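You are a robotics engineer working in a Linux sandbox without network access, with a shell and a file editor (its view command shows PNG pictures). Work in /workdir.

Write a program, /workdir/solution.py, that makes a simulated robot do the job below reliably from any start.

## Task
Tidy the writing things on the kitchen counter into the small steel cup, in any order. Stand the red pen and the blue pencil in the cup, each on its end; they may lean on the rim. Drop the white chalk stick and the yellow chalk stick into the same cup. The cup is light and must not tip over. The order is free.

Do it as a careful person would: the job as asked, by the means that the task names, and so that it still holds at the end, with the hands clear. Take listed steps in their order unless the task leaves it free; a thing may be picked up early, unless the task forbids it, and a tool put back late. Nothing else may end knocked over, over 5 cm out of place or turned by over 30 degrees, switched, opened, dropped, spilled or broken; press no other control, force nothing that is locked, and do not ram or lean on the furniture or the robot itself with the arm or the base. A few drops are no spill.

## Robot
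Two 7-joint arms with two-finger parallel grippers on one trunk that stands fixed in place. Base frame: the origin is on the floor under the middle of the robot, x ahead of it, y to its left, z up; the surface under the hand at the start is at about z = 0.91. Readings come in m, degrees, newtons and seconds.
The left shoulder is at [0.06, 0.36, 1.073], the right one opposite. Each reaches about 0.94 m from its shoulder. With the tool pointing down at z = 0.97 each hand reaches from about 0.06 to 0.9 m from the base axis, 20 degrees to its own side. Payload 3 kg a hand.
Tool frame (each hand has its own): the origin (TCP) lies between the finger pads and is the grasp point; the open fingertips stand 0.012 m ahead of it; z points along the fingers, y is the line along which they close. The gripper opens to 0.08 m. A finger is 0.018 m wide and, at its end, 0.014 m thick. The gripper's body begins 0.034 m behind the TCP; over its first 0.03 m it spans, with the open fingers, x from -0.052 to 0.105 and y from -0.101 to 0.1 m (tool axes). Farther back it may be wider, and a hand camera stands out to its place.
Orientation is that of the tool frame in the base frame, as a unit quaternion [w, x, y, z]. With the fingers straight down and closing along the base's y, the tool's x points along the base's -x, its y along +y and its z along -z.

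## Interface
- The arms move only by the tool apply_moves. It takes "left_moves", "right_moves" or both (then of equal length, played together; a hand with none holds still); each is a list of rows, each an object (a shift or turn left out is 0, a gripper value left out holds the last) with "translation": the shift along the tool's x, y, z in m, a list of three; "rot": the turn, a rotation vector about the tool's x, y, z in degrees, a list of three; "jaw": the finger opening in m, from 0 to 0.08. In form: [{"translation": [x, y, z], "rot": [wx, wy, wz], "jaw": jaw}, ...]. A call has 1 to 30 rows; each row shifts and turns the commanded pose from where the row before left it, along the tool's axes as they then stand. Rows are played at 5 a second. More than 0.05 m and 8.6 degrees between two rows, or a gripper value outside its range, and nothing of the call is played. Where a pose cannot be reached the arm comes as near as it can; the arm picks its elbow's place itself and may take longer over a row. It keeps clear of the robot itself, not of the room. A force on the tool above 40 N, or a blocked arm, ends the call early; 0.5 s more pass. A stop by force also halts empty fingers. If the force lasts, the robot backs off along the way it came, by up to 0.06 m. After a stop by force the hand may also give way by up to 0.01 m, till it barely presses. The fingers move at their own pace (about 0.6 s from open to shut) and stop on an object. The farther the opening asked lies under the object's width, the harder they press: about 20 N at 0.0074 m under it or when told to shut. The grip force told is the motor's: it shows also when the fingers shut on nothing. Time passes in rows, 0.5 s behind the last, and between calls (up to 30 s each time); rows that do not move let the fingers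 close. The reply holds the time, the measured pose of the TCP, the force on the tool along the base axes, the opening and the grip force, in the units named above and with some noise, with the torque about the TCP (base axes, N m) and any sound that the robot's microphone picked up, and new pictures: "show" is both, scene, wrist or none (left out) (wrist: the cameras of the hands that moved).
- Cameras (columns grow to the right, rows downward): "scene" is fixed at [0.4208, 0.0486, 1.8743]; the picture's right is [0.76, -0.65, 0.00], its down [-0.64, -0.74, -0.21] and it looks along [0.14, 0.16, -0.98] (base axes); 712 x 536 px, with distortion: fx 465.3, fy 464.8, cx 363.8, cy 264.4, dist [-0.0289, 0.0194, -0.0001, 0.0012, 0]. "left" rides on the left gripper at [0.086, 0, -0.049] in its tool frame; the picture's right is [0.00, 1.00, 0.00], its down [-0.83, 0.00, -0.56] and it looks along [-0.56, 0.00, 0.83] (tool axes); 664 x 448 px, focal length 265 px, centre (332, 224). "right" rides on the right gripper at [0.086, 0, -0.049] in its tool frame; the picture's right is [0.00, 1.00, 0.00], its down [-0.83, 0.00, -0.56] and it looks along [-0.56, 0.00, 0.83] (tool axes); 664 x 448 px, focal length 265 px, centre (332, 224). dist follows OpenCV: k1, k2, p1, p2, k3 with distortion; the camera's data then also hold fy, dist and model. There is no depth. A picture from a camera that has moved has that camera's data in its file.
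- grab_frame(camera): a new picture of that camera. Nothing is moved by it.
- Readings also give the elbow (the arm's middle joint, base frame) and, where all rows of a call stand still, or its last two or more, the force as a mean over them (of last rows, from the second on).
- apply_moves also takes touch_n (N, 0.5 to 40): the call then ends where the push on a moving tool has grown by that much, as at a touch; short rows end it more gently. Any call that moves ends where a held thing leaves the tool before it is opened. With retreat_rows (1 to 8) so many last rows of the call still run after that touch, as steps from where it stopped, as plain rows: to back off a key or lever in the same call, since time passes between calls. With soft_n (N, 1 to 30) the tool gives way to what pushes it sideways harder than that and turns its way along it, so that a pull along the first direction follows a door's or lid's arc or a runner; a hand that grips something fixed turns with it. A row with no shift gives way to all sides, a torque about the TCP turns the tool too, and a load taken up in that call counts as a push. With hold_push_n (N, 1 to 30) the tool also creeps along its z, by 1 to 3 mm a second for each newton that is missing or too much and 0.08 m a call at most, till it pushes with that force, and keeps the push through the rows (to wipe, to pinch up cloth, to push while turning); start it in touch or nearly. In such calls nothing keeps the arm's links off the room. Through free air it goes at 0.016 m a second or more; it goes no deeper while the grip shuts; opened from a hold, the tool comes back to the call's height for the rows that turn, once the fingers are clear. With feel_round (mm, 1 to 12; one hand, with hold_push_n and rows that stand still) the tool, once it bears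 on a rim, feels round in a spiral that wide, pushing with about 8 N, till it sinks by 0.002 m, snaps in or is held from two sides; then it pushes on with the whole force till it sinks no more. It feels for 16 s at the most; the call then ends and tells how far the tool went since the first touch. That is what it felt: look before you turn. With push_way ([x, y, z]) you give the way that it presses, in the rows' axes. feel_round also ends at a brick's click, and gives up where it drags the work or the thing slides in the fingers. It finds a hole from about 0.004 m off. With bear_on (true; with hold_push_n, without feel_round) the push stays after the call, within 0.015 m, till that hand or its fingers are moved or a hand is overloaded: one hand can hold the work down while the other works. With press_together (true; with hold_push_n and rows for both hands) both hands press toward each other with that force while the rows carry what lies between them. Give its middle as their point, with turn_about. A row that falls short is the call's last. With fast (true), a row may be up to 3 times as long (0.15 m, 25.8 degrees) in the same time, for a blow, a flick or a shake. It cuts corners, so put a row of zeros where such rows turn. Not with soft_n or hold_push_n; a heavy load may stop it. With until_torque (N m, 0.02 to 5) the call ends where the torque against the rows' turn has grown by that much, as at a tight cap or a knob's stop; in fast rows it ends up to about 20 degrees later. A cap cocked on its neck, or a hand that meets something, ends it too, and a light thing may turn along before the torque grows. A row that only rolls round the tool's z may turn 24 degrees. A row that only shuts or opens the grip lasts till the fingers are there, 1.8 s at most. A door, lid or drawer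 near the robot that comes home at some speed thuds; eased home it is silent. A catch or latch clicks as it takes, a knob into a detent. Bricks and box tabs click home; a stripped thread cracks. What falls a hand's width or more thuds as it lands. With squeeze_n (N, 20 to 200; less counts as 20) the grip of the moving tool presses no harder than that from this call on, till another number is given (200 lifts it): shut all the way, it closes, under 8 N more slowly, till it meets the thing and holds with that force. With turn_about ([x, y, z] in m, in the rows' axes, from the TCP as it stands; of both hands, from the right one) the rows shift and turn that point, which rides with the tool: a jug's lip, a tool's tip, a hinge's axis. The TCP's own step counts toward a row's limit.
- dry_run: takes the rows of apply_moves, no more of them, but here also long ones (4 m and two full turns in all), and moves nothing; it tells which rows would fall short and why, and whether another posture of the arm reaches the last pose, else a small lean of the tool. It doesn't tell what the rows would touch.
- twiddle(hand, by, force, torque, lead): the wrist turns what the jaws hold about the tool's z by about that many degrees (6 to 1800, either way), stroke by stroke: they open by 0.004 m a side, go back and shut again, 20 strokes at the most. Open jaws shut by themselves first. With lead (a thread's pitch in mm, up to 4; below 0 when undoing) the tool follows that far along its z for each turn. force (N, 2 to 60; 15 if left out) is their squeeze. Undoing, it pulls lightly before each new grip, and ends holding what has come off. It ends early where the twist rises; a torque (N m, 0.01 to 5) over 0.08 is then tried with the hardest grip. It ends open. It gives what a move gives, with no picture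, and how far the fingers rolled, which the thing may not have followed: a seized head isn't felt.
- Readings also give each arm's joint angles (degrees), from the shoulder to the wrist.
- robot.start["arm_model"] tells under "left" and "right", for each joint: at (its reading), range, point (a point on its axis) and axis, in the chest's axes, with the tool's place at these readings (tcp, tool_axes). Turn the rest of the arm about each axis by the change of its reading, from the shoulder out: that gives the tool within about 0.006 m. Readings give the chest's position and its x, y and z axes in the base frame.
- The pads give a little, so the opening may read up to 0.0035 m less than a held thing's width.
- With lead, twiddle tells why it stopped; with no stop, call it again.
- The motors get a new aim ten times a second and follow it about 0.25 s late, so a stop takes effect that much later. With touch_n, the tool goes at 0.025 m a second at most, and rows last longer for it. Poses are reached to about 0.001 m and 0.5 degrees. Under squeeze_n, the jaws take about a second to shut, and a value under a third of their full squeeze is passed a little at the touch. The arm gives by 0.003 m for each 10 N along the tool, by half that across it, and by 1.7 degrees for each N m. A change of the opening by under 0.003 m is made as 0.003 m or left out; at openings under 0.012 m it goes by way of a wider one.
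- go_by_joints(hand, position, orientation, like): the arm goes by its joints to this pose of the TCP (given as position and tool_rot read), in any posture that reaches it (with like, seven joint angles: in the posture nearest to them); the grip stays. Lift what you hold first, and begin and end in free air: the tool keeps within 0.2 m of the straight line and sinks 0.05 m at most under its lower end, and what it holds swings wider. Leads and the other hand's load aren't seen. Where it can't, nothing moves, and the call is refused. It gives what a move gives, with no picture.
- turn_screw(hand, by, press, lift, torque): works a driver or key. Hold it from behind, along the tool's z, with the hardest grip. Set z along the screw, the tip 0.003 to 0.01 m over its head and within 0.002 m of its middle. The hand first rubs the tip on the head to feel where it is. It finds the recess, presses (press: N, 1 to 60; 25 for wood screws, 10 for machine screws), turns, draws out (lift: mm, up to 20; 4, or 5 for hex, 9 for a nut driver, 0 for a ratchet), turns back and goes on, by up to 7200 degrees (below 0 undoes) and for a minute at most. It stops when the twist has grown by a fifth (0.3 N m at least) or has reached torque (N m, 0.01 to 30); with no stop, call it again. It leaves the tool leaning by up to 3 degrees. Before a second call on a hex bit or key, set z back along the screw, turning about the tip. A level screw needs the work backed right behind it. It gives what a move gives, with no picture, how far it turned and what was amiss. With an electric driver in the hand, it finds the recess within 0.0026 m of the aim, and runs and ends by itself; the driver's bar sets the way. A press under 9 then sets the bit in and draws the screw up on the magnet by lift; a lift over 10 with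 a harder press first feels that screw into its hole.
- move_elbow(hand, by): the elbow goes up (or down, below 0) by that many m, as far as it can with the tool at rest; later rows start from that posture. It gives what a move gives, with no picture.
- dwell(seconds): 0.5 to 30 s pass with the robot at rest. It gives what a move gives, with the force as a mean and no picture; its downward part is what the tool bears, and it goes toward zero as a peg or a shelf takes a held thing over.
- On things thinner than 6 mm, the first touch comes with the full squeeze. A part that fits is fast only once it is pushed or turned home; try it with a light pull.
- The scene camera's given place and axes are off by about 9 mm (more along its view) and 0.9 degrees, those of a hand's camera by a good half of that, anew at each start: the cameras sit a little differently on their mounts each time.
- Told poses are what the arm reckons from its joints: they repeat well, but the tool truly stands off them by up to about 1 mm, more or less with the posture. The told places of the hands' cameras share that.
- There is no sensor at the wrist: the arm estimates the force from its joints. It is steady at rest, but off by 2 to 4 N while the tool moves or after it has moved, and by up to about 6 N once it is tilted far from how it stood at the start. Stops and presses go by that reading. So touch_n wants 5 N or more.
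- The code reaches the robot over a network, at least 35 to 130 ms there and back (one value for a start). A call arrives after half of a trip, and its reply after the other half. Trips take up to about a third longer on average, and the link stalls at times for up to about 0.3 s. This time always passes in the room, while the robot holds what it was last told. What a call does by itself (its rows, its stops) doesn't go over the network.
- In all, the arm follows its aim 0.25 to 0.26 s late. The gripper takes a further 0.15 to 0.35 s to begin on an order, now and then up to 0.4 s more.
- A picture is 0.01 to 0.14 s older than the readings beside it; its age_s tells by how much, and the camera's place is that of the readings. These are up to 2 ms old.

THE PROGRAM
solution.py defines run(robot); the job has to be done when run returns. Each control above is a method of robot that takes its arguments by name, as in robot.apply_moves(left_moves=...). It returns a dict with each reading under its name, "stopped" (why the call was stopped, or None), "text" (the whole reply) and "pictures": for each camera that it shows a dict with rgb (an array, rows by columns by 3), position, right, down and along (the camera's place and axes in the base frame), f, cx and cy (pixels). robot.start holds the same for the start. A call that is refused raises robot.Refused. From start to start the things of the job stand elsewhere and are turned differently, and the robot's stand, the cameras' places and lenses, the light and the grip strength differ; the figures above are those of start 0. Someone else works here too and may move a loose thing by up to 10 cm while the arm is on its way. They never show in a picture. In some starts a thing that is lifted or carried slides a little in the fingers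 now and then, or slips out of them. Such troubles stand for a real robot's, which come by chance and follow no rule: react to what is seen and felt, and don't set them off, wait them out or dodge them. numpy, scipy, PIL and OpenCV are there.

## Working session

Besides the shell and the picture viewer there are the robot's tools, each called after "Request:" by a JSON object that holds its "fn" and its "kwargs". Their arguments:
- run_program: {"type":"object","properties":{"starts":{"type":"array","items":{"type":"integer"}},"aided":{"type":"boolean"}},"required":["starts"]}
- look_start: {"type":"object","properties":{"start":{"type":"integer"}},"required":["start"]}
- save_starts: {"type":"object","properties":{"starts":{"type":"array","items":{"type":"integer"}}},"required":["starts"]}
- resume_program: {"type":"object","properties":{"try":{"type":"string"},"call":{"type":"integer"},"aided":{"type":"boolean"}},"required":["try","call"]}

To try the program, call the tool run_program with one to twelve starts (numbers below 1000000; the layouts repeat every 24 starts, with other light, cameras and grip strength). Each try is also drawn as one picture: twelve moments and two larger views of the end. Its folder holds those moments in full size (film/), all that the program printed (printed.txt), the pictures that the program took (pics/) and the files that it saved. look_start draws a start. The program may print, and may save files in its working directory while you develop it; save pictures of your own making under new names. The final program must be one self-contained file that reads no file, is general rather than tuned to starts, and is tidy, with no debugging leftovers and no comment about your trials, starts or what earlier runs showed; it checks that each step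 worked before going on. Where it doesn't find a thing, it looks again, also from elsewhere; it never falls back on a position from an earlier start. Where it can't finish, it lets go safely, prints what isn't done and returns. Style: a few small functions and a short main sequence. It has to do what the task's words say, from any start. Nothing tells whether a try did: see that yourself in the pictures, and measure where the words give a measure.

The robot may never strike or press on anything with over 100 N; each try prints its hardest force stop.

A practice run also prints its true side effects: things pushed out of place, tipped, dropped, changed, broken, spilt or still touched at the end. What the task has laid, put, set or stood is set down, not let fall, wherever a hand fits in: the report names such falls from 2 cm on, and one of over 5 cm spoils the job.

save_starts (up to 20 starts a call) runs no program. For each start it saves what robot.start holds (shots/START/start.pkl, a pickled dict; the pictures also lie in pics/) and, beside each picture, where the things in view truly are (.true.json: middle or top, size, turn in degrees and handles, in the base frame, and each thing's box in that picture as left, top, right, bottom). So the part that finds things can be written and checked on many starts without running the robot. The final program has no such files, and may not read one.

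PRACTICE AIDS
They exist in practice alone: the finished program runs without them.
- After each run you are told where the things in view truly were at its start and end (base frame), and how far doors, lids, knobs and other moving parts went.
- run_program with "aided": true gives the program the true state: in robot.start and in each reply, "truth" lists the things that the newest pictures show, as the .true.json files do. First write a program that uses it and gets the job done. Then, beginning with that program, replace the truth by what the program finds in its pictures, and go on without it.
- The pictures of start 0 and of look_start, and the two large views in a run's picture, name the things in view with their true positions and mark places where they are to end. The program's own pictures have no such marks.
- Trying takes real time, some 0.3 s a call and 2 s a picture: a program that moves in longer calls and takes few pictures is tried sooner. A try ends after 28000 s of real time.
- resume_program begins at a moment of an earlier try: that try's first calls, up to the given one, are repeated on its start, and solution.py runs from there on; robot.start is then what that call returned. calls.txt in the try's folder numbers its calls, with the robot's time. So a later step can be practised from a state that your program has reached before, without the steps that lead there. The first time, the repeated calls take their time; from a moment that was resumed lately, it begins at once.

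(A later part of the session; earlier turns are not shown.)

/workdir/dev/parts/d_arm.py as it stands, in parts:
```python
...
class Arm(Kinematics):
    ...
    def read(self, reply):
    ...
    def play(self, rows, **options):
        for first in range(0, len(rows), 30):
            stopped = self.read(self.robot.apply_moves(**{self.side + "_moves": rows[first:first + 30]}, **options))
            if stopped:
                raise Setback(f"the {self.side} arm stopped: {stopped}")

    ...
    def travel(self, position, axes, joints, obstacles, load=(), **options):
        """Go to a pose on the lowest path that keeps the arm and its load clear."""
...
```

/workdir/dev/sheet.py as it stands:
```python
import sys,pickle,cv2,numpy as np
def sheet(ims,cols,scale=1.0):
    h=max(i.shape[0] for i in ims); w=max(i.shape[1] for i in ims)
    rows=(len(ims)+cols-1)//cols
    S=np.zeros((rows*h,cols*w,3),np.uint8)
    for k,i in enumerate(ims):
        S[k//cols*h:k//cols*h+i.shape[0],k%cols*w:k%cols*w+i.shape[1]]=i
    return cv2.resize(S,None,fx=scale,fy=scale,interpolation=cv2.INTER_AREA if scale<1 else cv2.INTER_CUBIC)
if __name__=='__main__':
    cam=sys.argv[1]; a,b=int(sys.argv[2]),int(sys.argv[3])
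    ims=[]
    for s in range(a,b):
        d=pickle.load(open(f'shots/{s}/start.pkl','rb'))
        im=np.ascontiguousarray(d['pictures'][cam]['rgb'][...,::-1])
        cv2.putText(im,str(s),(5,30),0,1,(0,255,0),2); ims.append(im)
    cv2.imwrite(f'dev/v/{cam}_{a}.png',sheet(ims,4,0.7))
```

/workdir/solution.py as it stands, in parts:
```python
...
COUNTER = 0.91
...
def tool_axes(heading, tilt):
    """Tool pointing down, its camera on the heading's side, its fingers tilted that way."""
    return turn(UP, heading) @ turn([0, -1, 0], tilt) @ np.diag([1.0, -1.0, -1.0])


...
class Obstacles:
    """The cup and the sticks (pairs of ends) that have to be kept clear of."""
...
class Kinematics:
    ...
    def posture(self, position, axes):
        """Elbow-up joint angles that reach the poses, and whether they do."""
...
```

```bash
cd /workdir; cat dev/proto_main.py; cat dev/logview.py dev/cam.py dev/t_plan.py
```

```text
KEY = {'blue pencil': 'pencil', 'red pen': 'pen', 'white chalk': 'chalk stick', 'yellow chalk': 'chalk stick'}
np.set_printoptions(precision=3, suppress=True, linewidth=200)
import pickle
LOG = []
def look(robot, cam, tag, arm=None):
    r = robot.grab_frame(camera=cam)
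    p = r['pictures'][cam]
    LOG.append(dict(tag=tag, cam=cam, pic={k: v for k, v in p.items() if k != 'rgb'}, jpg=cv2.imencode('.png', p['rgb'][..., ::-1])[1], truth=r['truth'],
                    pose=None if arm is None else (arm.position, arm.axes, arm.opening)))
    return r['truth']
def true_ends(t, st):
    return np.array([*t['centre'][:2], COUNTER + st.radius]) + np.outer([-.5, .5], level(t['yaw'] + (90 if 'chalk' in st.name else 0))) * st.length
def nearest(truth, name, at):
    c = [t for t in truth if t['name'] == name and 'centre' in t]
    return min(c, key=lambda t: np.linalg.norm(np.array(t['centre'][:2]) - at[:2])) if c else None
def inhand(robot, arm, st, tag):
    t = nearest(look(robot, arm.side, st.name + ':' + tag, arm), KEY[st.name], arm.position)
    print('   ', tag, 'w', arm.opening, arm.reply[arm.side + '_grasp_force'], None if t is None else ((1000 * arm.axes.T @ (t['centre'] - arm.position)).round(), t['centre'], t['yaw'], t['tilt'], t['foot_top_z']))
def park(arm, ob):
    p = np.array([[0.32, 0.52 * np.sign(arm.shoulder[1]), 1.27]]); R = tool_axes(np.array([180.]), np.array([0.]))
    if np.linalg.norm(arm.position - p[0]) > 0.02:
        arm.travel(p[0], R[0], arm.posture(p, R)[0][0], ob)
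def run(robot):
    try:
        main(robot)
    finally:
        pickle.dump(LOG, open('log.pkl', 'wb'))
def main(robot):
    arms = [Arm(robot, s) for s in ('left', 'right')]
    for a in arms: park(a, Obstacles(np.zeros(3), []))
    truth = look(robot, 'scene', 'survey') + robot.start['truth']
    cup = np.array([*nearest(truth, 'grounds cup', np.zeros(2))['centre'][:2], 0])
    chalks = [t for t in truth if t['name'] == 'chalk stick'][:2]
    ends = {st.name: true_ends(chalks.pop() if 'chalk' in st.name else nearest(truth, KEY[st.name], cup), st) for st in STICKS}
    standing = []
    for st in STICKS:
        e = ends.pop(st.name)
        for attempt in range(4):
            try:
                ob = Obstacles(cup, standing + list(ends.values())); res = []
                for arm in arms:
                    gs = plan_grips(arm, st, e, ob, list(product((0, 1), (40, 35, 25), (0, -20, 20, -40, 40))))
                    pl = gs and plan_placing(arm, st, gs[0].held, cup, ob)
                    if pl: res.append((gs[0].cost + pl.cost, arm, gs[0], pl))
                if not res: print(st.name, 'NO PLAN'); break
                _, arm, g, pl = min(res, key=lambda r: r[0])
                print(st.name, arm.side, g.choice)
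                for a in arms:
                    if a is not arm: park(a, ob)
                arm.travel(g.hover, g.axes, g.joints, ob, jaw=g.opening)
                tr = look(robot, arm.side, st.name + ':hover', arm)
                t = nearest(tr, KEY[st.name], e.mean(0)) or nearest(look(robot, 'scene', 'lost'), KEY[st.name], e.mean(0))
                if np.linalg.norm(true_ends(t, st).mean(0) - e.mean(0)) > 0.003:
                    print('   MOVED', e.mean(0), t); e = true_ends(t, st); continue
                arm.follow([g.position + 0.02 * UP, g.position + 0.006 * UP], [g.axes] * 2)
                arm.follow([g.position], [g.axes], step=0.003, touch_n=8)
                print('    down err', (1000 * (arm.position - g.position)).round(1), arm.reply[arm.side + '_wrist_force'])
                inhand(robot, arm, st, 'down')
                arm.jaw(0)
                inhand(robot, arm, st, 'shut')
                print('    expected centre', (1000 * (g.held[0] - g.held[1] * st.length / 2)).round())
                arm.follow([g.position + 0.04 * UP], step=0.02)
                inhand(robot, arm, st, 'lifted')
                arm.travel(pl.entry, pl.axes, pl.joints, ob, [held_beads(st, g.held)])
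                inhand(robot, arm, st, 'entry')
                t = nearest(LOG[-1]['truth'], 'grounds cup', cup)
                if t is None or np.linalg.norm(t['centre'][:2] - cup[:2]) > 0.003:
                    print('   CUP MOVED', cup, t); cup = np.array([*t['centre'][:2], 0]); ob = Obstacles(cup, standing + list(ends.values()))
                    pl = plan_placing(arm, st, g.held, cup, ob); arm.travel(pl.entry, pl.axes, pl.joints, ob, [held_beads(st, g.held)])
                arm.follow([pl.position], [pl.axes], step=0.012)
                inhand(robot, arm, st, 'in')
                arm.jaw(RELEASE)
                inhand(robot, arm, st, 'open')
                back = pl.position - 0.04 * pl.axes[:, 2]
                arm.follow([back, back + 0.09 * UP - 0.02 * level(heading_of(cup - arm.shoulder))], step=0.02)
                inhand(robot, arm, st, 'after')
                t = nearest(look(robot, 'scene', st.name + ':after'), KEY[st.name], cup)
                u = -(pl.axes @ g.held[1])
                print('    planned az', heading_of(u).round(), 'centre rel', None if t is None else ((1000 * (t['centre'] - cup - UP * FLOOR_Z)).round(), t['yaw'], t['tilt'], t['foot_top_z']))
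                if st.stands:
                    t = nearest(LOG[-2]['truth'], KEY[st.name], cup)
                    c = np.array(t['centre']); a = level(t['yaw']); a = a * np.sign(a @ (c - cup)); s = min(1, (c[2] - FLOOR_Z - 0.003) / (st.length / 2))
                    u = a * np.sqrt(1 - s * s) + UP * s
                    standing.append((c - u * st.length / 2, c + u * st.length / 2)); print('    standing', (1000 * (np.array(standing[-1]) - cup - UP * FLOOR_Z)).round().tolist())
                break
            except Setback as err:
                print('   SETBACK', err, arm.position, arm.opening, arm.reply['t'])
                inhand(robot, arm, st, 'setback')
                arm.follow([arm.position + 0.1 * UP], jaw=0.03)
                for a in arms: park(a, ob)
                t = nearest(look(robot, 'scene', 'lost'), KEY[st.name], arm.position); print('   now', t)
                if t is None: break
                e = true_ends(t, st)
    for a in arms: park(a, Obstacles(cup, standing))
    look(robot, 'scene', 'end')
import sys,pickle,cv2,numpy as np,re
sys.path.insert(0,'dev')
from sheet import sheet
def load(run):
    L=pickle.load(open(f'runs/{run}/log.pkl','rb'))
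    for e in L:
        e['pic']['rgb']=cv2.imdecode(e['jpg'],1)[...,::-1].copy()
    return L
if __name__=='__main__':
    ims=[]
    for run in sys.argv[4:]:
      for i,e in enumerate(load(run)):
        if re.search(sys.argv[1],e['tag']+'@'+e['cam']):
            im=e['pic']['rgb'][...,::-1].copy(); cv2.putText(im,f"{run[9:]} {i} {e['tag']}",(5,im.shape[0]-10),0,0.7,(0,255,0),2); ims.append(im)
    cv2.imwrite('dev/v/a.png',sheet(ims,int(sys.argv[2]),float(sys.argv[3])))
import json,cv2,numpy as np
def load(path):
    p=json.load(open(path[:-4]+'.json')); p={k:(np.array(v) if isinstance(v,list) else v) for k,v in p.items()}
    p['rgb']=cv2.imread(path)[...,::-1].copy(); return p
def project(p,X):
    d=np.asarray(X,float)-p['position']; z=np.maximum(d@p['along'],1e-3); x=d@p['right']/z; y=d@p['down']/z
    if 'dist' in p:
        k1,k2,p1,p2,k3=p['dist']; r2=x*x+y*y; g=1+k1*r2+k2*r2*r2+k3*r2**3
        x,y=x*g+2*p1*x*y+p2*(r2+2*x*x),y*g+p1*(r2+2*y*y)+2*p2*x*y
    return np.stack([p['f']*x+p['cx'],p.get('fy',p['f'])*y+p['cy']],-1)
def plane(p,o,a,b,ra,rb,res,grid=0.02):
    A,B=np.meshgrid(np.arange(*ra,res),np.arange(*rb,res))
    uv=project(p,np.array(o)+A[...,None]*np.array(a)+B[...,None]*np.array(b)).astype(np.float32)
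    im=cv2.remap(p['rgb'],uv[...,0],uv[...,1],cv2.INTER_CUBIC)[...,::-1].copy()
    if grid:
        for v in np.arange(np.ceil(ra[0]/grid)*grid,ra[1],grid):
            c=int(round((v-ra[0])/res)); cv2.line(im,(c,0),(c,im.shape[0]),(0,200,0),1); cv2.putText(im,f'{v*1000:.0f}',(c+2,12),0,0.4,(0,255,255),1)
        for v in np.arange(np.ceil(rb[0]/grid)*grid,rb[1],grid):
            c=int(round((v-rb[0])/res)); cv2.line(im,(0,c),(im.shape[1],c),(0,200,0),1); cv2.putText(im,f'{v*1000:.0f}',(2,c-2),0,0.4,(0,255,255),1)
    return im
import pickle,time,sys
for f in('a_head','b_geom','c_plan'): exec(open(f'dev/parts/{f}.py').read())
d=pickle.load(open('shots/0/start.pkl','rb')); L=pickle.load(open('dev/layouts.pkl','rb'))
arms={h:Kinematics(d['arm_model'][h],d['chest position']) for h in('left','right')}
key={'blue pencil':'pencil','red pen':'pen','white chalk':'white chalk','yellow chalk':'yellow chalk'}
np.set_printoptions(precision=3,suppress=True,linewidth=200)
for s in map(int,sys.argv[1:]) if sys.argv[1:] else range(24):
    lay=L[s]; cup=np.r_[lay['cup'][0],0]; standing=[]
    ends={st.name:np.r_[lay[key[st.name]][0],COUNTER+st.radius]+np.outer([-.5,.5],level(lay[key[st.name]][1]))*st.length for st in STICKS}
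    for st in STICKS:
        t=time.time(); e=ends.pop(st.name); ob=Obstacles(cup,standing+list(ends.values())); res=[]; anyg=[]
        for h,arm in arms.items():
            gs=plan_grips(arm,st,e,ob,list(product((0,1),(40,35,25),(0,-20,20,-40,40))))
            anyg+=gs[:1]
            if gs:
                pl=plan_placing(arm,st,gs[0].held,cup,ob)
                if pl: res.append((gs[0].cost+pl.cost,h,gs[0],pl))
        if not res: print(s,st.name,'NO DIRECT',[g.choice for g in anyg]); continue
        c,h,g,pl=min(res,key=lambda r:r[0])
        u=-(pl.axes@g.held[1]); f=pl.position+pl.axes@g.held[0]
        print(s,st.name[:6],h[0],g.choice,f'{g.cost:.1f}',g.joints.round().astype(int),f'| {pl.cost:.1f}',pl.joints.round().astype(int),'az',int(heading_of(u)),'lean',round(np.degrees(np.arccos(min(1,u[2])))),(1000*(f-cup-UP*FLOOR_Z)).round(),f'{time.time()-t:.1f}s')
        if st.stands:
            a=level(heading_of(u)); f=f-0.005*a; f[2]=FLOOR_Z+.003; r=cup+a*0.033+UP*RIM_Z; standing.append((f,f+(r-f)/np.linalg.norm(r-f)*st.length))
```

```bash
cd /workdir; python3 dev/logview.py 'survey@scene' 3 0.8 005_start2 005_start3 005_start4 005_start5 005_start6 005_start7 005_start8 005_start9 005_start10; cat dev/sheet.py; cat shots/3/pics/000_scene.true.json | head -c 1500; ls shots/3/pics
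```

```text
import sys,pickle,cv2,numpy as np
def sheet(ims,cols,scale=1.0):
    h=max(i.shape[0] for i in ims); w=max(i.shape[1] for i in ims)
    rows=(len(ims)+cols-1)//cols
    S=np.zeros((rows*h,cols*w,3),np.uint8)
    for k,i in enumerate(ims):
        S[k//cols*h:k//cols*h+i.shape[0],k%cols*w:k%cols*w+i.shape[1]]=i
    return cv2.resize(S,None,fx=scale,fy=scale,interpolation=cv2.INTER_AREA if scale<1 else cv2.INTER_CUBIC)
if __name__=='__main__':
    cam=sys.argv[1]; a,b=int(sys.argv[2]),int(sys.argv[3])
    ims=[]
    for s in range(a,b):
        d=pickle.load(open(f'shots/{s}/start.pkl','rb'))
        im=np.ascontiguousarray(d['pictures'][cam]['rgb'][...,::-1])
        cv2.putText(im,str(s),(5,30),0,1,(0,255,0),2); ims.append(im)
    cv2.imwrite(f'dev/v/{cam}_{a}.png',sheet(ims,4,0.7))
{"time_s": 0.0, "things": [{"name": "pen", "centre": [0.868, 0.343, 0.915], "size": [0.142, 0.012, 0.01], "yaw": 54.0, "tilt": 0, "foot_top_z": [0.91, 0.92], "box": [441, 104, 476, 153]}, {"name": "grinder cup", "top": [0.732, 0.15, 0.914], "size": [0.051, 0.051], "yaw": -136.0}, {"name": "pencil", "centre": [0.657, -0.304, 0.914], "size": [0.172, 0.008, 0.008], "yaw": -82.0, "tilt": 0, "foot_top_z": [0.91, 0.918], "box": [360, 380, 375, 463]}, {"name": "chalk stick", "centre": [0.576, 0.22, 0.915], "size": [0.011, 0.075, 0.01], "yaw": 148.0, "tilt": 0, "foot_top_z": [0.91, 0.92], "box": [320, 167, 341, 197]}, {"name": "grounds cup", "centre": [0.732, 0.15, 0.948], "size": [0.078, 0.074, 0.075], "yaw": -136.0, "tilt": 0, "foot_top_z": [0.91, 0.985], "box": [384, 187, 421, 229]}, {"name": "chalk stick", "centre": [0.527, -0.106, 0.915], "size": [0.011, 0.075, 0.01], "yaw": 165.0, "tilt": 0, "foot_top_z": [0.91, 0.92], "box": [300, 311, 315, 346]}]}000_left.json
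000_left.png
000_left.true.json
000_right.json
000_right.png
000_right.true.json
000_scene.json
000_scene.png
000_scene.true.json
```

View /workdir/dev/v/a.png

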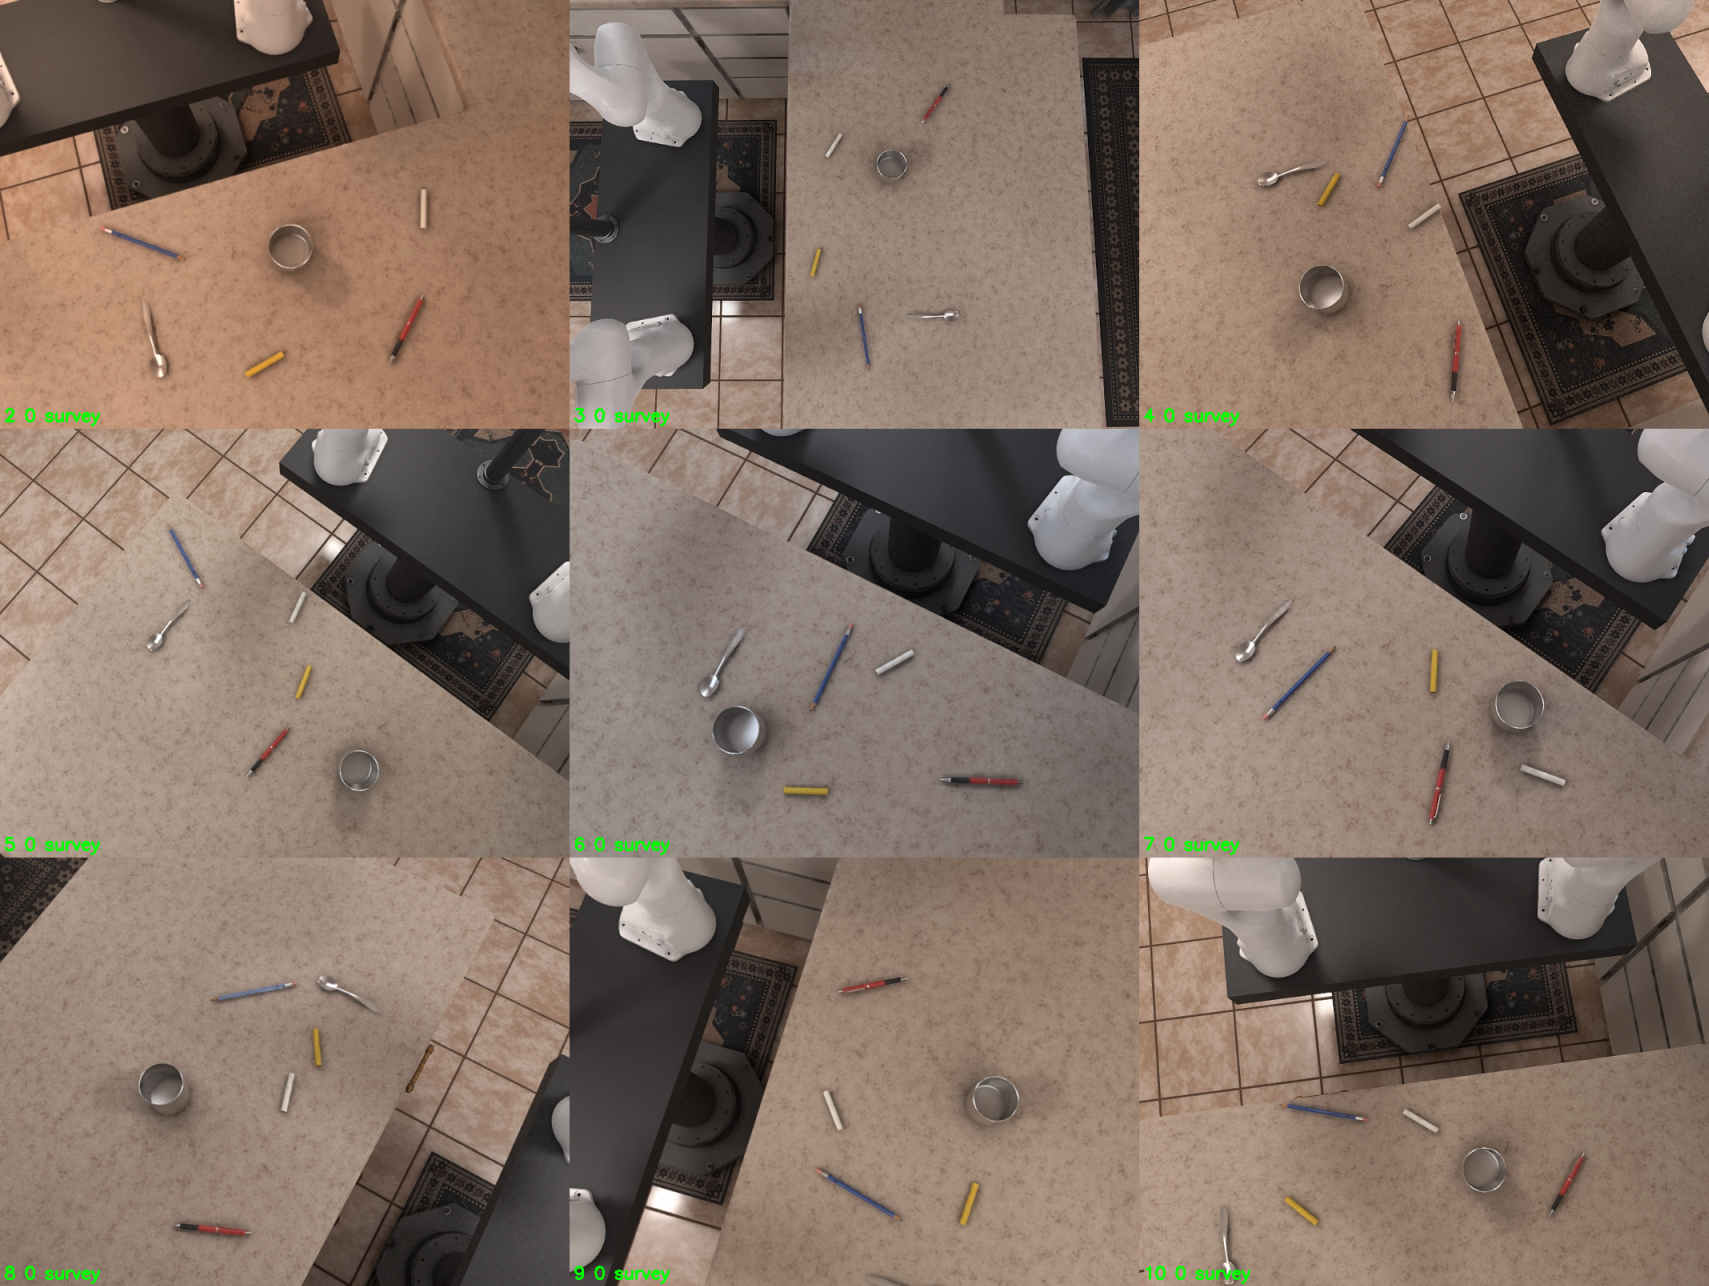

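```bash
cd /workdir; python3 dev/logview.py '(hover|down|lifted|entry|:in|after)@(left|right)' 6 0.48 005_start8
```

```text
(no output)
```

View /workdir/dev/v/a.png

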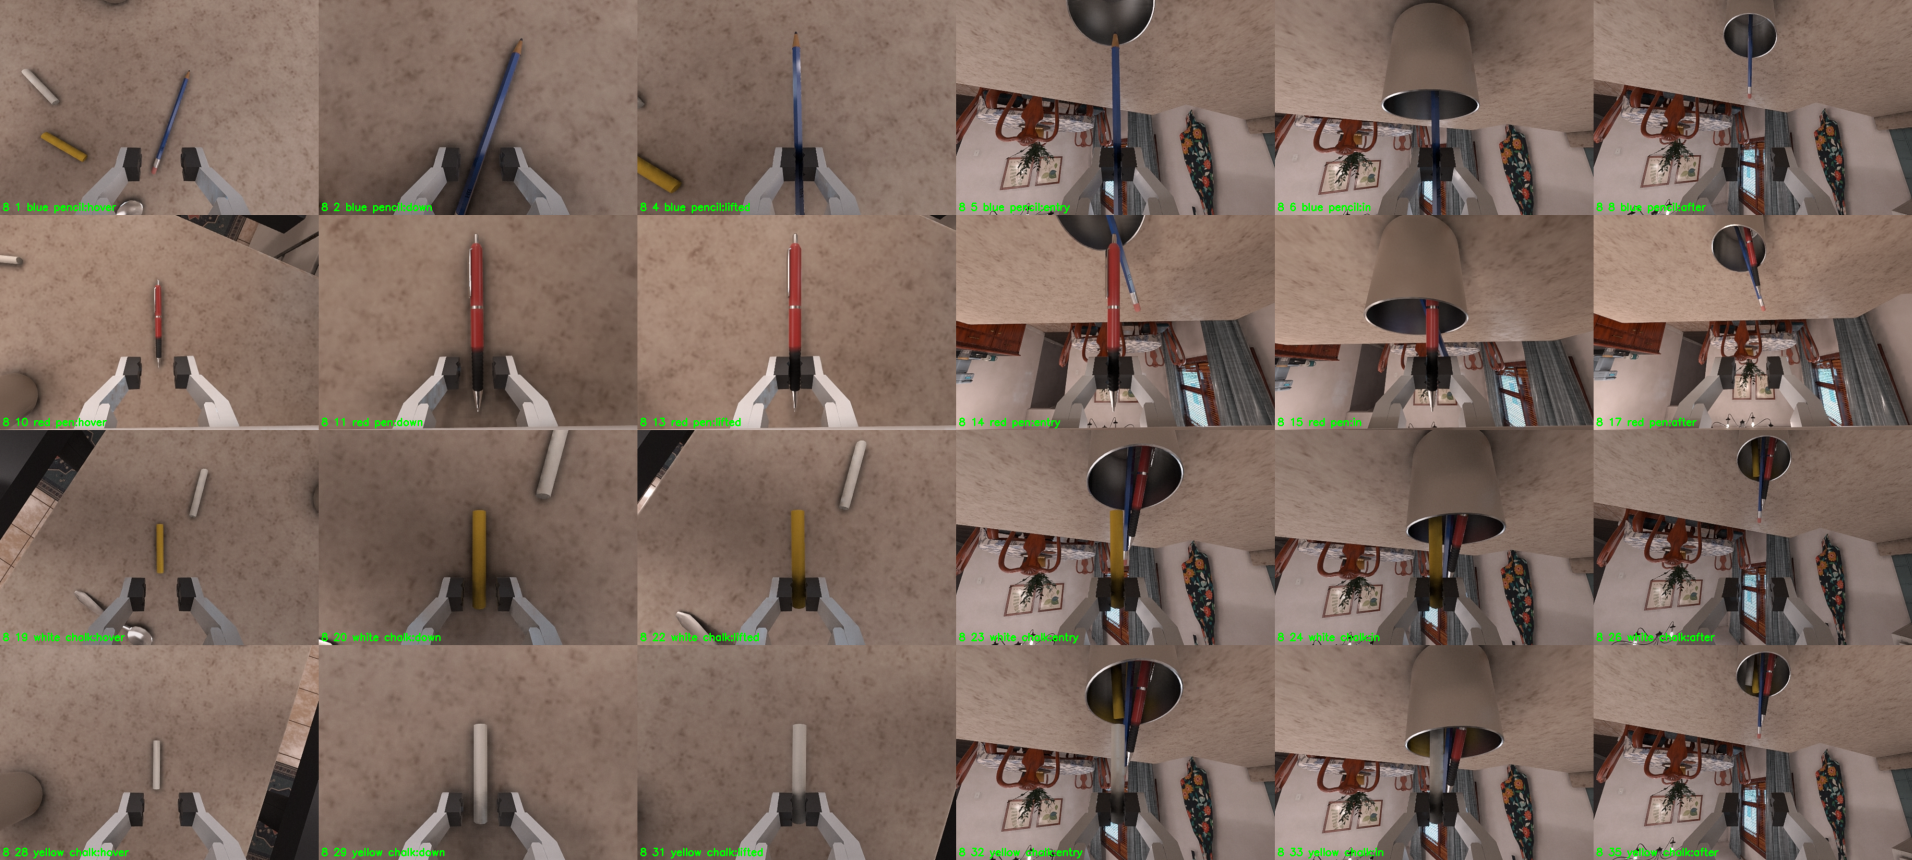

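```bash
cd /workdir; mkdir -p dev/old; cp -r dev/parts dev/old/parts_proto; cp dev/proto_main.py dev/old/
sed -i '/print("   t/d' dev/parts/d_arm.py
cat > dev/parts/e_view.py <<'EOF'


# ---------------------------------------------------------------- cameras

class View:
    """A picture; error is how far its camera is shifted and turned on its mount."""

    def __init__(self, picture, error):
        self.picture = picture
        self.position, self.axes = self.pose(error)
        self.logs = np.log(picture["rgb"].astype(np.float32) + 10)

    def pose(self, error):
        told = np.array([self.picture[key] for key in ("right", "down", "along")]).T
        return self.picture["position"] + told @ error[:3], told @ Rotation.from_rotvec(error[3:]).as_matrix()

    def colours(self, points):
        """Logarithms of the colours seen at the points; NaN outside the picture."""
        lens = self.picture
        x, y, z = ((points.reshape(-1, 3) - self.position) @ self.axes).astype(np.float32).T
        x, y = np.clip([x, y] / np.maximum(z, 1e-4), -1.5, 1.5)
        k1, k2, p1, p2, k3 = lens.get("dist", [0] * 5)
        r2 = x * x + y * y
        gain = 1 + r2 * (k1 + r2 * (k2 + r2 * k3)) + 2 * (p1 * y + p2 * x)
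        pixels = np.c_[lens["cx"] + lens["f"] * (gain * x + p2 * r2), lens["cy"] + lens.get("fy", lens["f"]) * (gain * y + p1 * r2)]
        pixels = pixels.astype(np.float32).reshape(len(points), -1, 2)
        return cv2.remap(self.logs, pixels, None, cv2.INTER_LINEAR, borderValue=[np.nan] * 3).reshape(points.shape)


def grid(middle, reach, step):
    """A level square of points round the middle."""
    steps = np.arange(-reach, reach, step)
    return middle + np.stack(np.meshgrid(steps, steps, [0], indexing="ij"), -1)[:, :, 0]


def match_speckles(first, second, spot):
    """For patches of the counter that both views show: the lines of sight, in each camera's axes."""
    points, half, search = grid(spot, 0.26, 0.001), 20, 36
    maps = [np.nan_to_num(view.colours(points).mean(-1)) for view in (first, second)]
    a, b = (np.clip(cv2.GaussianBlur(grey, None, 1.2) - cv2.GaussianBlur(grey, None, 5), -0.05, 0.05) for grey in maps)
    found = []
    for i, j in product(range(half + search, len(a) - half - search, 25), repeat=2):
        area = b[i - half - search:i + half + search, j - half - search:j + half + search]
        fit = cv2.matchTemplate(area, a[i - half:i + half, j - half:j + half], cv2.TM_CCOEFF_NORMED)
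        di, dj = np.subtract(np.unravel_index(fit.argmax(), fit.shape), search)
        if fit.max() > 0.55 and maps[0][i - half:i + half, j - half:j + half].all():
            found.append([(points[i, j] - first.position) @ first.axes, (points[i + di, j + dj] - second.position) @ second.axes])
    return np.reshape(found, (-1, 2, 3))


def mounting_errors(pairs):
    """The cameras' errors that make pairs of (camera, view, camera, view, lines of sight) agree on the counter."""
    def on_counter(view, error, sight):
        position, axes = view.pose(error)
        sight = sight @ axes.T
        return (position + sight * (COUNTER - position[2]) / sight[:, 2:])[:, :2]

    def misfit(values):
        errors = dict(zip(CAMERAS, values.reshape(3, 6)))
        apart = [on_counter(a, errors[a_camera], sights[:, 0]) - on_counter(b, errors[b_camera], sights[:, 1])
                 for a_camera, a, b_camera, b, sights in pairs]
        return np.r_[np.vstack(apart).ravel(), 0.05 * values]

    values = np.zeros(18)
    for scale in (0.01, 0.003, 0.001):
        values = least_squares(misfit, values, loss="cauchy", f_scale=scale, x_scale=0.01).x
    return dict(zip(CAMERAS, values.reshape(3, 6)))
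EOF
cat > dev/harness.py <<'EOF'


# ---- development harness
import pickle, traceback
np.set_printoptions(precision=4, suppress=True, linewidth=200)
LOG = []
TEXT = open('notes.txt', 'w')
def note(*a):
    print(f'[{len(LOG)} t={NOW[0]:.0f}]', *a, file=TEXT, flush=True)
NOW = [0.0]
class Logged:
    def __init__(self, robot):
        self._r = robot; self.start = robot.start; self.Refused = robot.Refused; self.last = dict(robot.start)
    def __getattr__(self, name):
        f = getattr(self._r, name)
        def call(**kw):
            r = f(**kw)
            self.last.update({k: v for k, v in r.items() if k != 'pictures'}); NOW[0] = self.last.get('t', 0)
            if r.get('stopped'): note('STOP', r['stopped'], r['text'][:300].replace('\n', ' '))
            for cam, p in (r.get('pictures') or {}).items():
                LOG.append(dict(tag=TAG[0], cam=cam, pic={k: v for k, v in p.items() if k != 'rgb'}, jpg=cv2.imencode('.png', p['rgb'][..., ::-1])[1], truth=r.get('truth'),
                                state={k: v for k, v in self.last.items() if k.startswith(('left_', 'right_')) or k == 't'}))
            return r
        return call
TAG = ['']
_run = run
def run(robot):
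    import time
    t0 = time.process_time()
    try:
        _run(Logged(robot))
    except Exception:
        note(traceback.format_exc()); raise
    finally:
        note('cpu', time.process_time() - t0)
        pickle.dump(LOG, open('log.pkl', 'wb'))
EOF
cat > dev/cal_main.py <<'EOF'

CAMERAS = ("left", "right", "scene")
def goto(arm, p, heading, tilt):
    p = np.array([p]); R = tool_axes(np.array([float(heading)]), np.array([float(tilt)]))
    q, ok = arm.posture(p, R); note(arm.side, p, heading, tilt, ok, q.round())
    arm.travel(p[0], R[0], q[0], Obstacles(np.zeros(3), []))
    arm.play([{}])
def run(robot):
    arms = [Arm(robot, s) for s in ('left', 'right')]
    for a in arms: goto(a, [0.32, 0.52 * np.sign(a.shoulder[1]), 1.27], 180, 0)
    TAG[0] = 'survey'; robot.grab_frame(camera='scene')
    for a in arms:
        s = np.sign(a.shoulder[1])
        for p, h, t in (([0.5, 0.3 * s, 1.14], 180, -10), ([0.64, 0.22 * s, 1.1], 180 + 60 * s, 25), ([0.64, 0.32 * s, 1.1], 180 - 60 * s, 25)):
            goto(a, p, h, t); TAG[0] = 'cal'; robot.grab_frame(camera=a.side)
        goto(a, [0.32, 0.52 * s, 1.27], 180, 0)
EOF
cat dev/parts/[a-e]_*.py dev/cal_main.py dev/harness.py > solution.py; python3 -c "import ast;ast.parse(open('solution.py').read())"
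```

```text
(no output)
```

Request:
{"fn": "run_program", "kwargs": {"starts": [2,3,4,5,6,7,8,9,10,11,12,13], "aided": true}}

```text
start 2: the program ran to its end; ended at 47 s after 27 calls; force stops 0; side effects: none; picture: runs/006_start2/film.png
truly, at the start (base frame, m): pen middle [0.817, 0.393, 0.915], turned -45.0 degrees; grinder cup top [0.621, 0.233, 0.914], turned 144.0 degrees; pencil middle [0.525, -0.031, 0.914], turned 53.0 degrees; chalk stick middle [0.614, 0.5, 0.915], turned -110.0 degrees; grounds cup middle [0.621, 0.233, 0.948], turned 144.0 degrees; chalk stick middle [0.803, 0.13, 0.915], turned -167.0 degrees; teaspoon middle [0.7, -0.054, 0.914], turned -90.0 degrees
truly, at the end (base frame, m): pen middle [0.817, 0.393, 0.915], turned -45.0 degrees; grinder cup top [0.621, 0.233, 0.914], turned 144.0 degrees; pencil middle [0.525, -0.031, 0.914], turned 53.0 degrees; chalk stick middle [0.614, 0.5, 0.915], turned -110.0 degrees; grounds cup middle [0.621, 0.233, 0.948], turned 144.0 degrees; chalk stick middle [0.803, 0.13, 0.915], turned -167.0 degrees
truly, parts that move: kitchen towel drawer slides from 0 (shut) to 413 (open) mm: -0 at the start, -0 to -0 on the way, -0 at the end; silverware drawer slides from 0 (shut) to 413 (open) mm: 0 at the start, 0 to 0 on the way, 0 at the end

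start 3: the program ran to its end; ended at 47 s after 27 calls; force stops 0; side effects: none; picture: runs/006_start3/film.png
truly, at the start (base frame, m): pen middle [0.868, 0.343, 0.915], turned 54.0 degrees; grinder cup top [0.732, 0.15, 0.914], turned -136.0 degrees; pencil middle [0.657, -0.304, 0.914], turned -82.0 degrees; chalk stick middle [0.576, 0.22, 0.915], turned 148.0 degrees; grounds cup middle [0.732, 0.15, 0.948], turned -136.0 degrees; chalk stick middle [0.527, -0.106, 0.915], turned 165.0 degrees
truly, at the end (base frame, m): pen middle [0.868, 0.343, 0.915], turned 54.0 degrees; grinder cup top [0.732, 0.15, 0.914], turned -136.0 degrees; pencil middle [0.657, -0.304, 0.914], turned -82.0 degrees; chalk stick middle [0.576, 0.22, 0.915], turned 148.0 degrees; grounds cup middle [0.732, 0.15, 0.948], turned -136.0 degrees; chalk stick middle [0.527, -0.106, 0.915], turned 165.0 degrees
truly, parts that move: kitchen towel drawer slides from 0 (shut) to 413 (open) mm: -0 at the start, -0 to -0 on the way, -0 at the end; silverware drawer slides from 0 (shut) to 413 (open) mm: 0 at the start, 0 to 0 on the way, 0 at the end

start 4: the program ran to its end; ended at 45 s after 27 calls; force stops 0; side effects: none; picture: runs/006_start4/film.png
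truly, at the start (base frame, m): pen middle [0.665, 0.2, 0.915], turned 65.0 degrees; grinder cup top [0.847, 0.008, 0.914], turned -127.0 degrees; pencil middle [0.64, -0.233, 0.914], turned -129.0 degrees; chalk stick middle [0.627, -0.076, 0.915], turned 108.0 degrees; grounds cup middle [0.847, 0.008, 0.948], turned -127.0 degrees; chalk stick middle [0.79, -0.194, 0.915], turned -45.0 degrees
truly, at the end (base frame, m): pen middle [0.665, 0.2, 0.915], turned 65.0 degrees; grinder cup top [0.847, 0.008, 0.914], turned -127.0 degrees; pencil middle [0.64, -0.233, 0.914], turned -129.0 degrees; chalk stick middle [0.627, -0.076, 0.915], turned 108.0 degrees; grounds cup middle [0.847, 0.008, 0.948], turned -127.0 degrees; chalk stick middle [0.79, -0.194, 0.915], turned -45.0 degrees
truly, parts that move: kitchen towel drawer slides from 0 (shut) to 413 (open) mm: -0 at the start, -0 to -0 on the way, -0 at the end; silverware drawer slides from 0 (shut) to 413 (open) mm: 0 at the start, 0 to 0 on the way, 0 at the end

start 5: the program ran to its end; ended at 45 s after 27 calls; force stops 0; side effects: none; picture: runs/006_start5/film.png
truly, at the start (base frame, m): pen middle [0.785, -0.035, 0.915], turned -3.0 degrees; grinder cup top [0.698, 0.132, 0.914], turned -24.0 degrees; pencil middle [0.556, -0.456, 0.914], turned -113.0 degrees; chalk stick middle [0.495, -0.176, 0.915], turned 104.0 degrees; grounds cup middle [0.698, 0.132, 0.948], turned -24.0 degrees; chalk stick middle [0.62, -0.064, 0.915], turned 106.0 degrees
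truly, at the end (base frame, m): pen middle [0.785, -0.035, 0.915], turned -3.0 degrees; grinder cup top [0.698, 0.132, 0.914], turned -24.0 degrees; pencil middle [0.556, -0.456, 0.914], turned -113.0 degrees; chalk stick middle [0.495, -0.176, 0.915], turned 104.0 degrees; grounds cup middle [0.698, 0.132, 0.948], turned -24.0 degrees; chalk stick middle [0.62, -0.064, 0.915], turned 106.0 degrees
truly, parts that move: kitchen towel drawer slides from 0 (shut) to 413 (open) mm: -0 at the start, -0 to -0 on the way, -0 at the end; silverware drawer slides from 0 (shut) to 413 (open) mm: 0 at the start, 0 to 0 on the way, 0 at the end

start 6: the program ran to its end; ended at 45 s after 27 calls; force stops 0; side effects: none; picture: runs/006_start6/film.png
truly, at the start (base frame, m): pen middle [0.625, 0.379, 0.915], turned -64.0 degrees; grinder cup top [0.742, -0.022, 0.914], turned -174.0 degrees; pencil middle [0.568, 0.058, 0.914], turned 3.0 degrees; chalk stick middle [0.51, 0.155, 0.915], turned 57.0 degrees; grounds cup middle [0.742, -0.022, 0.948], turned -174.0 degrees; chalk stick middle [0.78, 0.121, 0.915], turned -154.0 degrees; teaspoon middle [0.65, -0.12, 0.914], turned -90.0 degrees
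truly, at the end (base frame, m): pen middle [0.625, 0.379, 0.915], turned -64.0 degrees; grinder cup top [0.742, -0.022, 0.914], turned -174.0 degrees; pencil middle [0.568, 0.058, 0.914], turned 3.0 degrees; chalk stick middle [0.51, 0.155, 0.915], turned 57.0 degrees; grounds cup middle [0.742, -0.022, 0.948], turned -174.0 degrees; chalk stick middle [0.78, 0.121, 0.915], turned -154.0 degrees

start 7: the program ran to its end; ended at 46 s after 27 calls; force stops 0; side effects: none; picture: runs/006_start7/film.png
truly, at the start (base frame, m): pen middle [0.725, 0.297, 0.915], turned -157.0 degrees; grinder cup top [0.555, 0.327, 0.914], turned 88.0 degrees; pencil middle [0.737, 0.0, 0.914], turned 174.0 degrees; chalk stick middle [0.615, 0.428, 0.915], turned 16.0 degrees; grounds cup middle [0.555, 0.327, 0.948], turned 88.0 degrees; chalk stick middle [0.58, 0.176, 0.915], turned 124.0 degrees; teaspoon middle [0.7, -0.113, 0.914], turned -90.0 degrees
truly, at the end (base frame, m): pen middle [0.725, 0.297, 0.915], turned -157.0 degrees; grinder cup top [0.555, 0.327, 0.914], turned 88.0 degrees; pencil middle [0.737, 0.0, 0.914], turned 174.0 degrees; chalk stick middle [0.615, 0.428, 0.915], turned 16.0 degrees; grounds cup middle [0.555, 0.327, 0.948], turned 88.0 degrees; chalk stick middle [0.58, 0.176, 0.915], turned 124.0 degrees
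truly, parts that move: kitchen towel drawer slides from 0 (shut) to 413 (open) mm: -0 at the start, -0 to -0 on the way, -0 at the end; silverware drawer slides from 0 (shut) to 413 (open) mm: 0 at the start, 0 to 0 on the way, 0 at the end

start 8: the program ran to its end; ended at 44 s after 27 calls; force stops 0; side effects: none; picture: runs/006_start8/film.png
truly, at the start (base frame, m): pen middle [0.624, 0.216, 0.915], turned 24.0 degrees; grinder cup top [0.82, 0.051, 0.914], turned -81.0 degrees; pencil middle [0.793, -0.212, 0.914], turned 42.0 degrees; chalk stick middle [0.63, -0.063, 0.915], turned 18.0 degrees; grounds cup middle [0.82, 0.051, 0.948], turned -81.0 degrees; chalk stick middle [0.626, -0.169, 0.915], turned 33.0 degrees; teaspoon middle [0.623, -0.3, 0.914], turned -90.0 degrees
truly, at the end (base frame, m): pen middle [0.624, 0.216, 0.915], turned 24.0 degrees; grinder cup top [0.82, 0.051, 0.914], turned -81.0 degrees; pencil middle [0.793, -0.212, 0.914], turned 42.0 degrees; chalk stick middle [0.63, -0.063, 0.915], turned 18.0 degrees; grounds cup middle [0.82, 0.051, 0.948], turned -81.0 degrees; chalk stick middle [0.626, -0.169, 0.915], turned 33.0 degrees
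truly, parts that move: kitchen towel drawer slides from 0 (shut) to 413 (open) mm: -0 at the start, -0 to -0 on the way, -0 at the end; silverware drawer slides from 0 (shut) to 413 (open) mm: 0 at the start, 0 to 0 on the way, 0 at the end

start 9: the program ran to its end; ended at 43 s after 27 calls; force stops 0; side effects: none; picture: runs/006_start9/film.png
truly, at the start (base frame, m): pen middle [0.535, 0.267, 0.915], turned 27.0 degrees; grinder cup top [0.793, 0.099, 0.914], turned 174.0 degrees; pencil middle [0.61, -0.118, 0.914], turned -15.0 degrees; chalk stick middle [0.526, 0.014, 0.915], turned -143.0 degrees; grounds cup middle [0.793, 0.099, 0.948], turned 174.0 degrees; chalk stick middle [0.803, -0.082, 0.915], turned 174.0 degrees; teaspoon middle [0.731, -0.25, 0.914], turned -90.0 degrees
truly, at the end (base frame, m): pen middle [0.535, 0.267, 0.915], turned 27.0 degrees; grinder cup top [0.793, 0.099, 0.914], turned 174.0 degrees; pencil middle [0.61, -0.118, 0.914], turned -15.0 degrees; chalk stick middle [0.526, 0.014, 0.915], turned -143.0 degrees; grounds cup middle [0.793, 0.099, 0.948], turned 174.0 degrees; chalk stick middle [0.803, -0.082, 0.915], turned 174.0 degrees

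start 10: the program ran to its end; ended at 44 s after 27 calls; force stops 0; side effects: none; picture: runs/006_start10/film.png
truly, at the start (base frame, m): pen middle [0.677, 0.179, 0.915], turned -39.0 degrees; grinder cup top [0.623, 0.022, 0.914], turned 158.0 degrees; pencil middle [0.477, -0.262, 0.914], turned -108.0 degrees; chalk stick middle [0.519, -0.079, 0.915], turned 142.0 degrees; grounds cup middle [0.623, 0.022, 0.948], turned 158.0 degrees; chalk stick middle [0.657, -0.324, 0.915], turned 135.0 degrees; teaspoon middle [0.7, -0.471, 0.914], turned -90.0 degrees
truly, at the end (base frame, m): pen middle [0.677, 0.179, 0.915], turned -39.0 degrees; grinder cup top [0.623, 0.022, 0.914], turned 158.0 degrees; pencil middle [0.477, -0.262, 0.914], turned -108.0 degrees; chalk stick middle [0.519, -0.079, 0.915], turned 142.0 degrees; grounds cup middle [0.623, 0.022, 0.948], turned 158.0 degrees; chalk stick middle [0.657, -0.324, 0.915], turned 135.0 degrees
truly, parts that move: kitchen towel drawer slides from 0 (shut) to 413 (open) mm: -0 at the start, -0 to -0 on the way, -0 at the end; silverware drawer slides from 0 (shut) to 413 (open) mm: 0 at the start, 0 to 0 on the way, 0 at the end

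start 11: the program ran to its end; ended at 45 s after 27 calls; force stops 0; side effects: none; picture: runs/006_start11/film.png
truly, at the start (base frame, m): pen middle [0.55, 0.181, 0.915], turned -156.0 degrees; grinder cup top [0.766, -0.163, 0.914], turned 58.0 degrees; pencil middle [0.499, -0.209, 0.914], turned 150.0 degrees; chalk stick middle [0.668, 0.108, 0.915], turned -54.0 degrees; grounds cup middle [0.766, -0.163, 0.948], turned 58.0 degrees; chalk stick middle [0.528, -0.476, 0.915], turned -74.0 degrees; teaspoon middle [0.7, -0.473, 0.914], turned -90.0 degrees
truly, at the end (base frame, m): pen middle [0.55, 0.181, 0.915], turned -156.0 degrees; grinder cup top [0.766, -0.163, 0.914], turned 58.0 degrees; pencil middle [0.499, -0.209, 0.914], turned 150.0 degrees; chalk stick middle [0.668, 0.108, 0.915], turned -54.0 degrees; grounds cup middle [0.766, -0.163, 0.948], turned 58.0 degrees; chalk stick middle [0.528, -0.476, 0.915], turned -74.0 degrees
truly, parts that move: kitchen towel drawer slides from 0 (shut) to 413 (open) mm: -0 at the start, -0 to -0 on the way, -0 at the end; silverware drawer slides from 0 (shut) to 413 (open) mm: 0 at the start, 0 to 0 on the way, 0 at the end

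start 12: the program ran to its end; ended at 43 s after 27 calls; force stops 0; side effects: none; picture: runs/006_start12/film.png
truly, at the start (base frame, m): pen middle [0.615, 0.051, 0.915], turned -125.0 degrees; grinder cup top [0.782, -0.07, 0.914], turned 134.0 degrees; pencil middle [0.58, -0.203, 0.914], turned -131.0 degrees; chalk stick middle [0.75, -0.18, 0.915], turned -15.0 degrees; grounds cup middle [0.782, -0.07, 0.948], turned 134.0 degrees; chalk stick middle [0.47, -0.283, 0.915], turned -53.0 degrees
truly, at the end (base frame, m): pen middle [0.615, 0.051, 0.915], turned -125.0 degrees; grinder cup top [0.782, -0.07, 0.914], turned 134.0 degrees; pencil middle [0.58, -0.203, 0.914], turned -131.0 degrees; chalk stick middle [0.75, -0.18, 0.915], turned -15.0 degrees; grounds cup middle [0.782, -0.07, 0.948], turned 134.0 degrees; chalk stick middle [0.47, -0.283, 0.915], turned -53.0 degrees
truly, parts that move: kitchen towel drawer slides from 0 (shut) to 413 (open) mm: -0 at the start, -0 to -0 on the way, -0 at the end; silverware drawer slides from 0 (shut) to 413 (open) mm: 0 at the start, 0 to 0 on the way, 0 at the end

start 13: the program ran to its end; ended at 43 s after 27 calls; force stops 0; side effects: none; picture: runs/006_start13/film.png
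truly, at the start (base frame, m): pen middle [0.726, 0.07, 0.915], turned 64.0 degrees; grinder cup top [0.764, -0.171, 0.914], turned 103.0 degrees; pencil middle [0.711, -0.561, 0.914], turned 155.0 degrees; chalk stick middle [0.55, 0.115, 0.915], turned 118.0 degrees; grounds cup middle [0.764, -0.171, 0.948], turned 103.0 degrees; chalk stick middle [0.598, -0.072, 0.915], turned -179.0 degrees; teaspoon middle [0.7, -0.45, 0.914], turned -90.0 degrees
truly, at the end (base frame, m): pen middle [0.726, 0.07, 0.915], turned 64.0 degrees; grinder cup top [0.764, -0.171, 0.914], turned 103.0 degrees; pencil middle [0.711, -0.561, 0.914], turned 155.0 degrees; chalk stick middle [0.55, 0.115, 0.915], turned 118.0 degrees; grounds cup middle [0.764, -0.171, 0.948], turned 103.0 degrees; chalk stick middle [0.598, -0.072, 0.915], turned -179.0 degrees
truly, parts that move: kitchen towel drawer slides from 0 (shut) to 413 (open) mm: -0 at the start, -0 to -0 on the way, -0 at the end; silverware drawer slides from 0 (shut) to 413 (open) mm: 0 at the start, 0 to 0 on the way, 0 at the end
```

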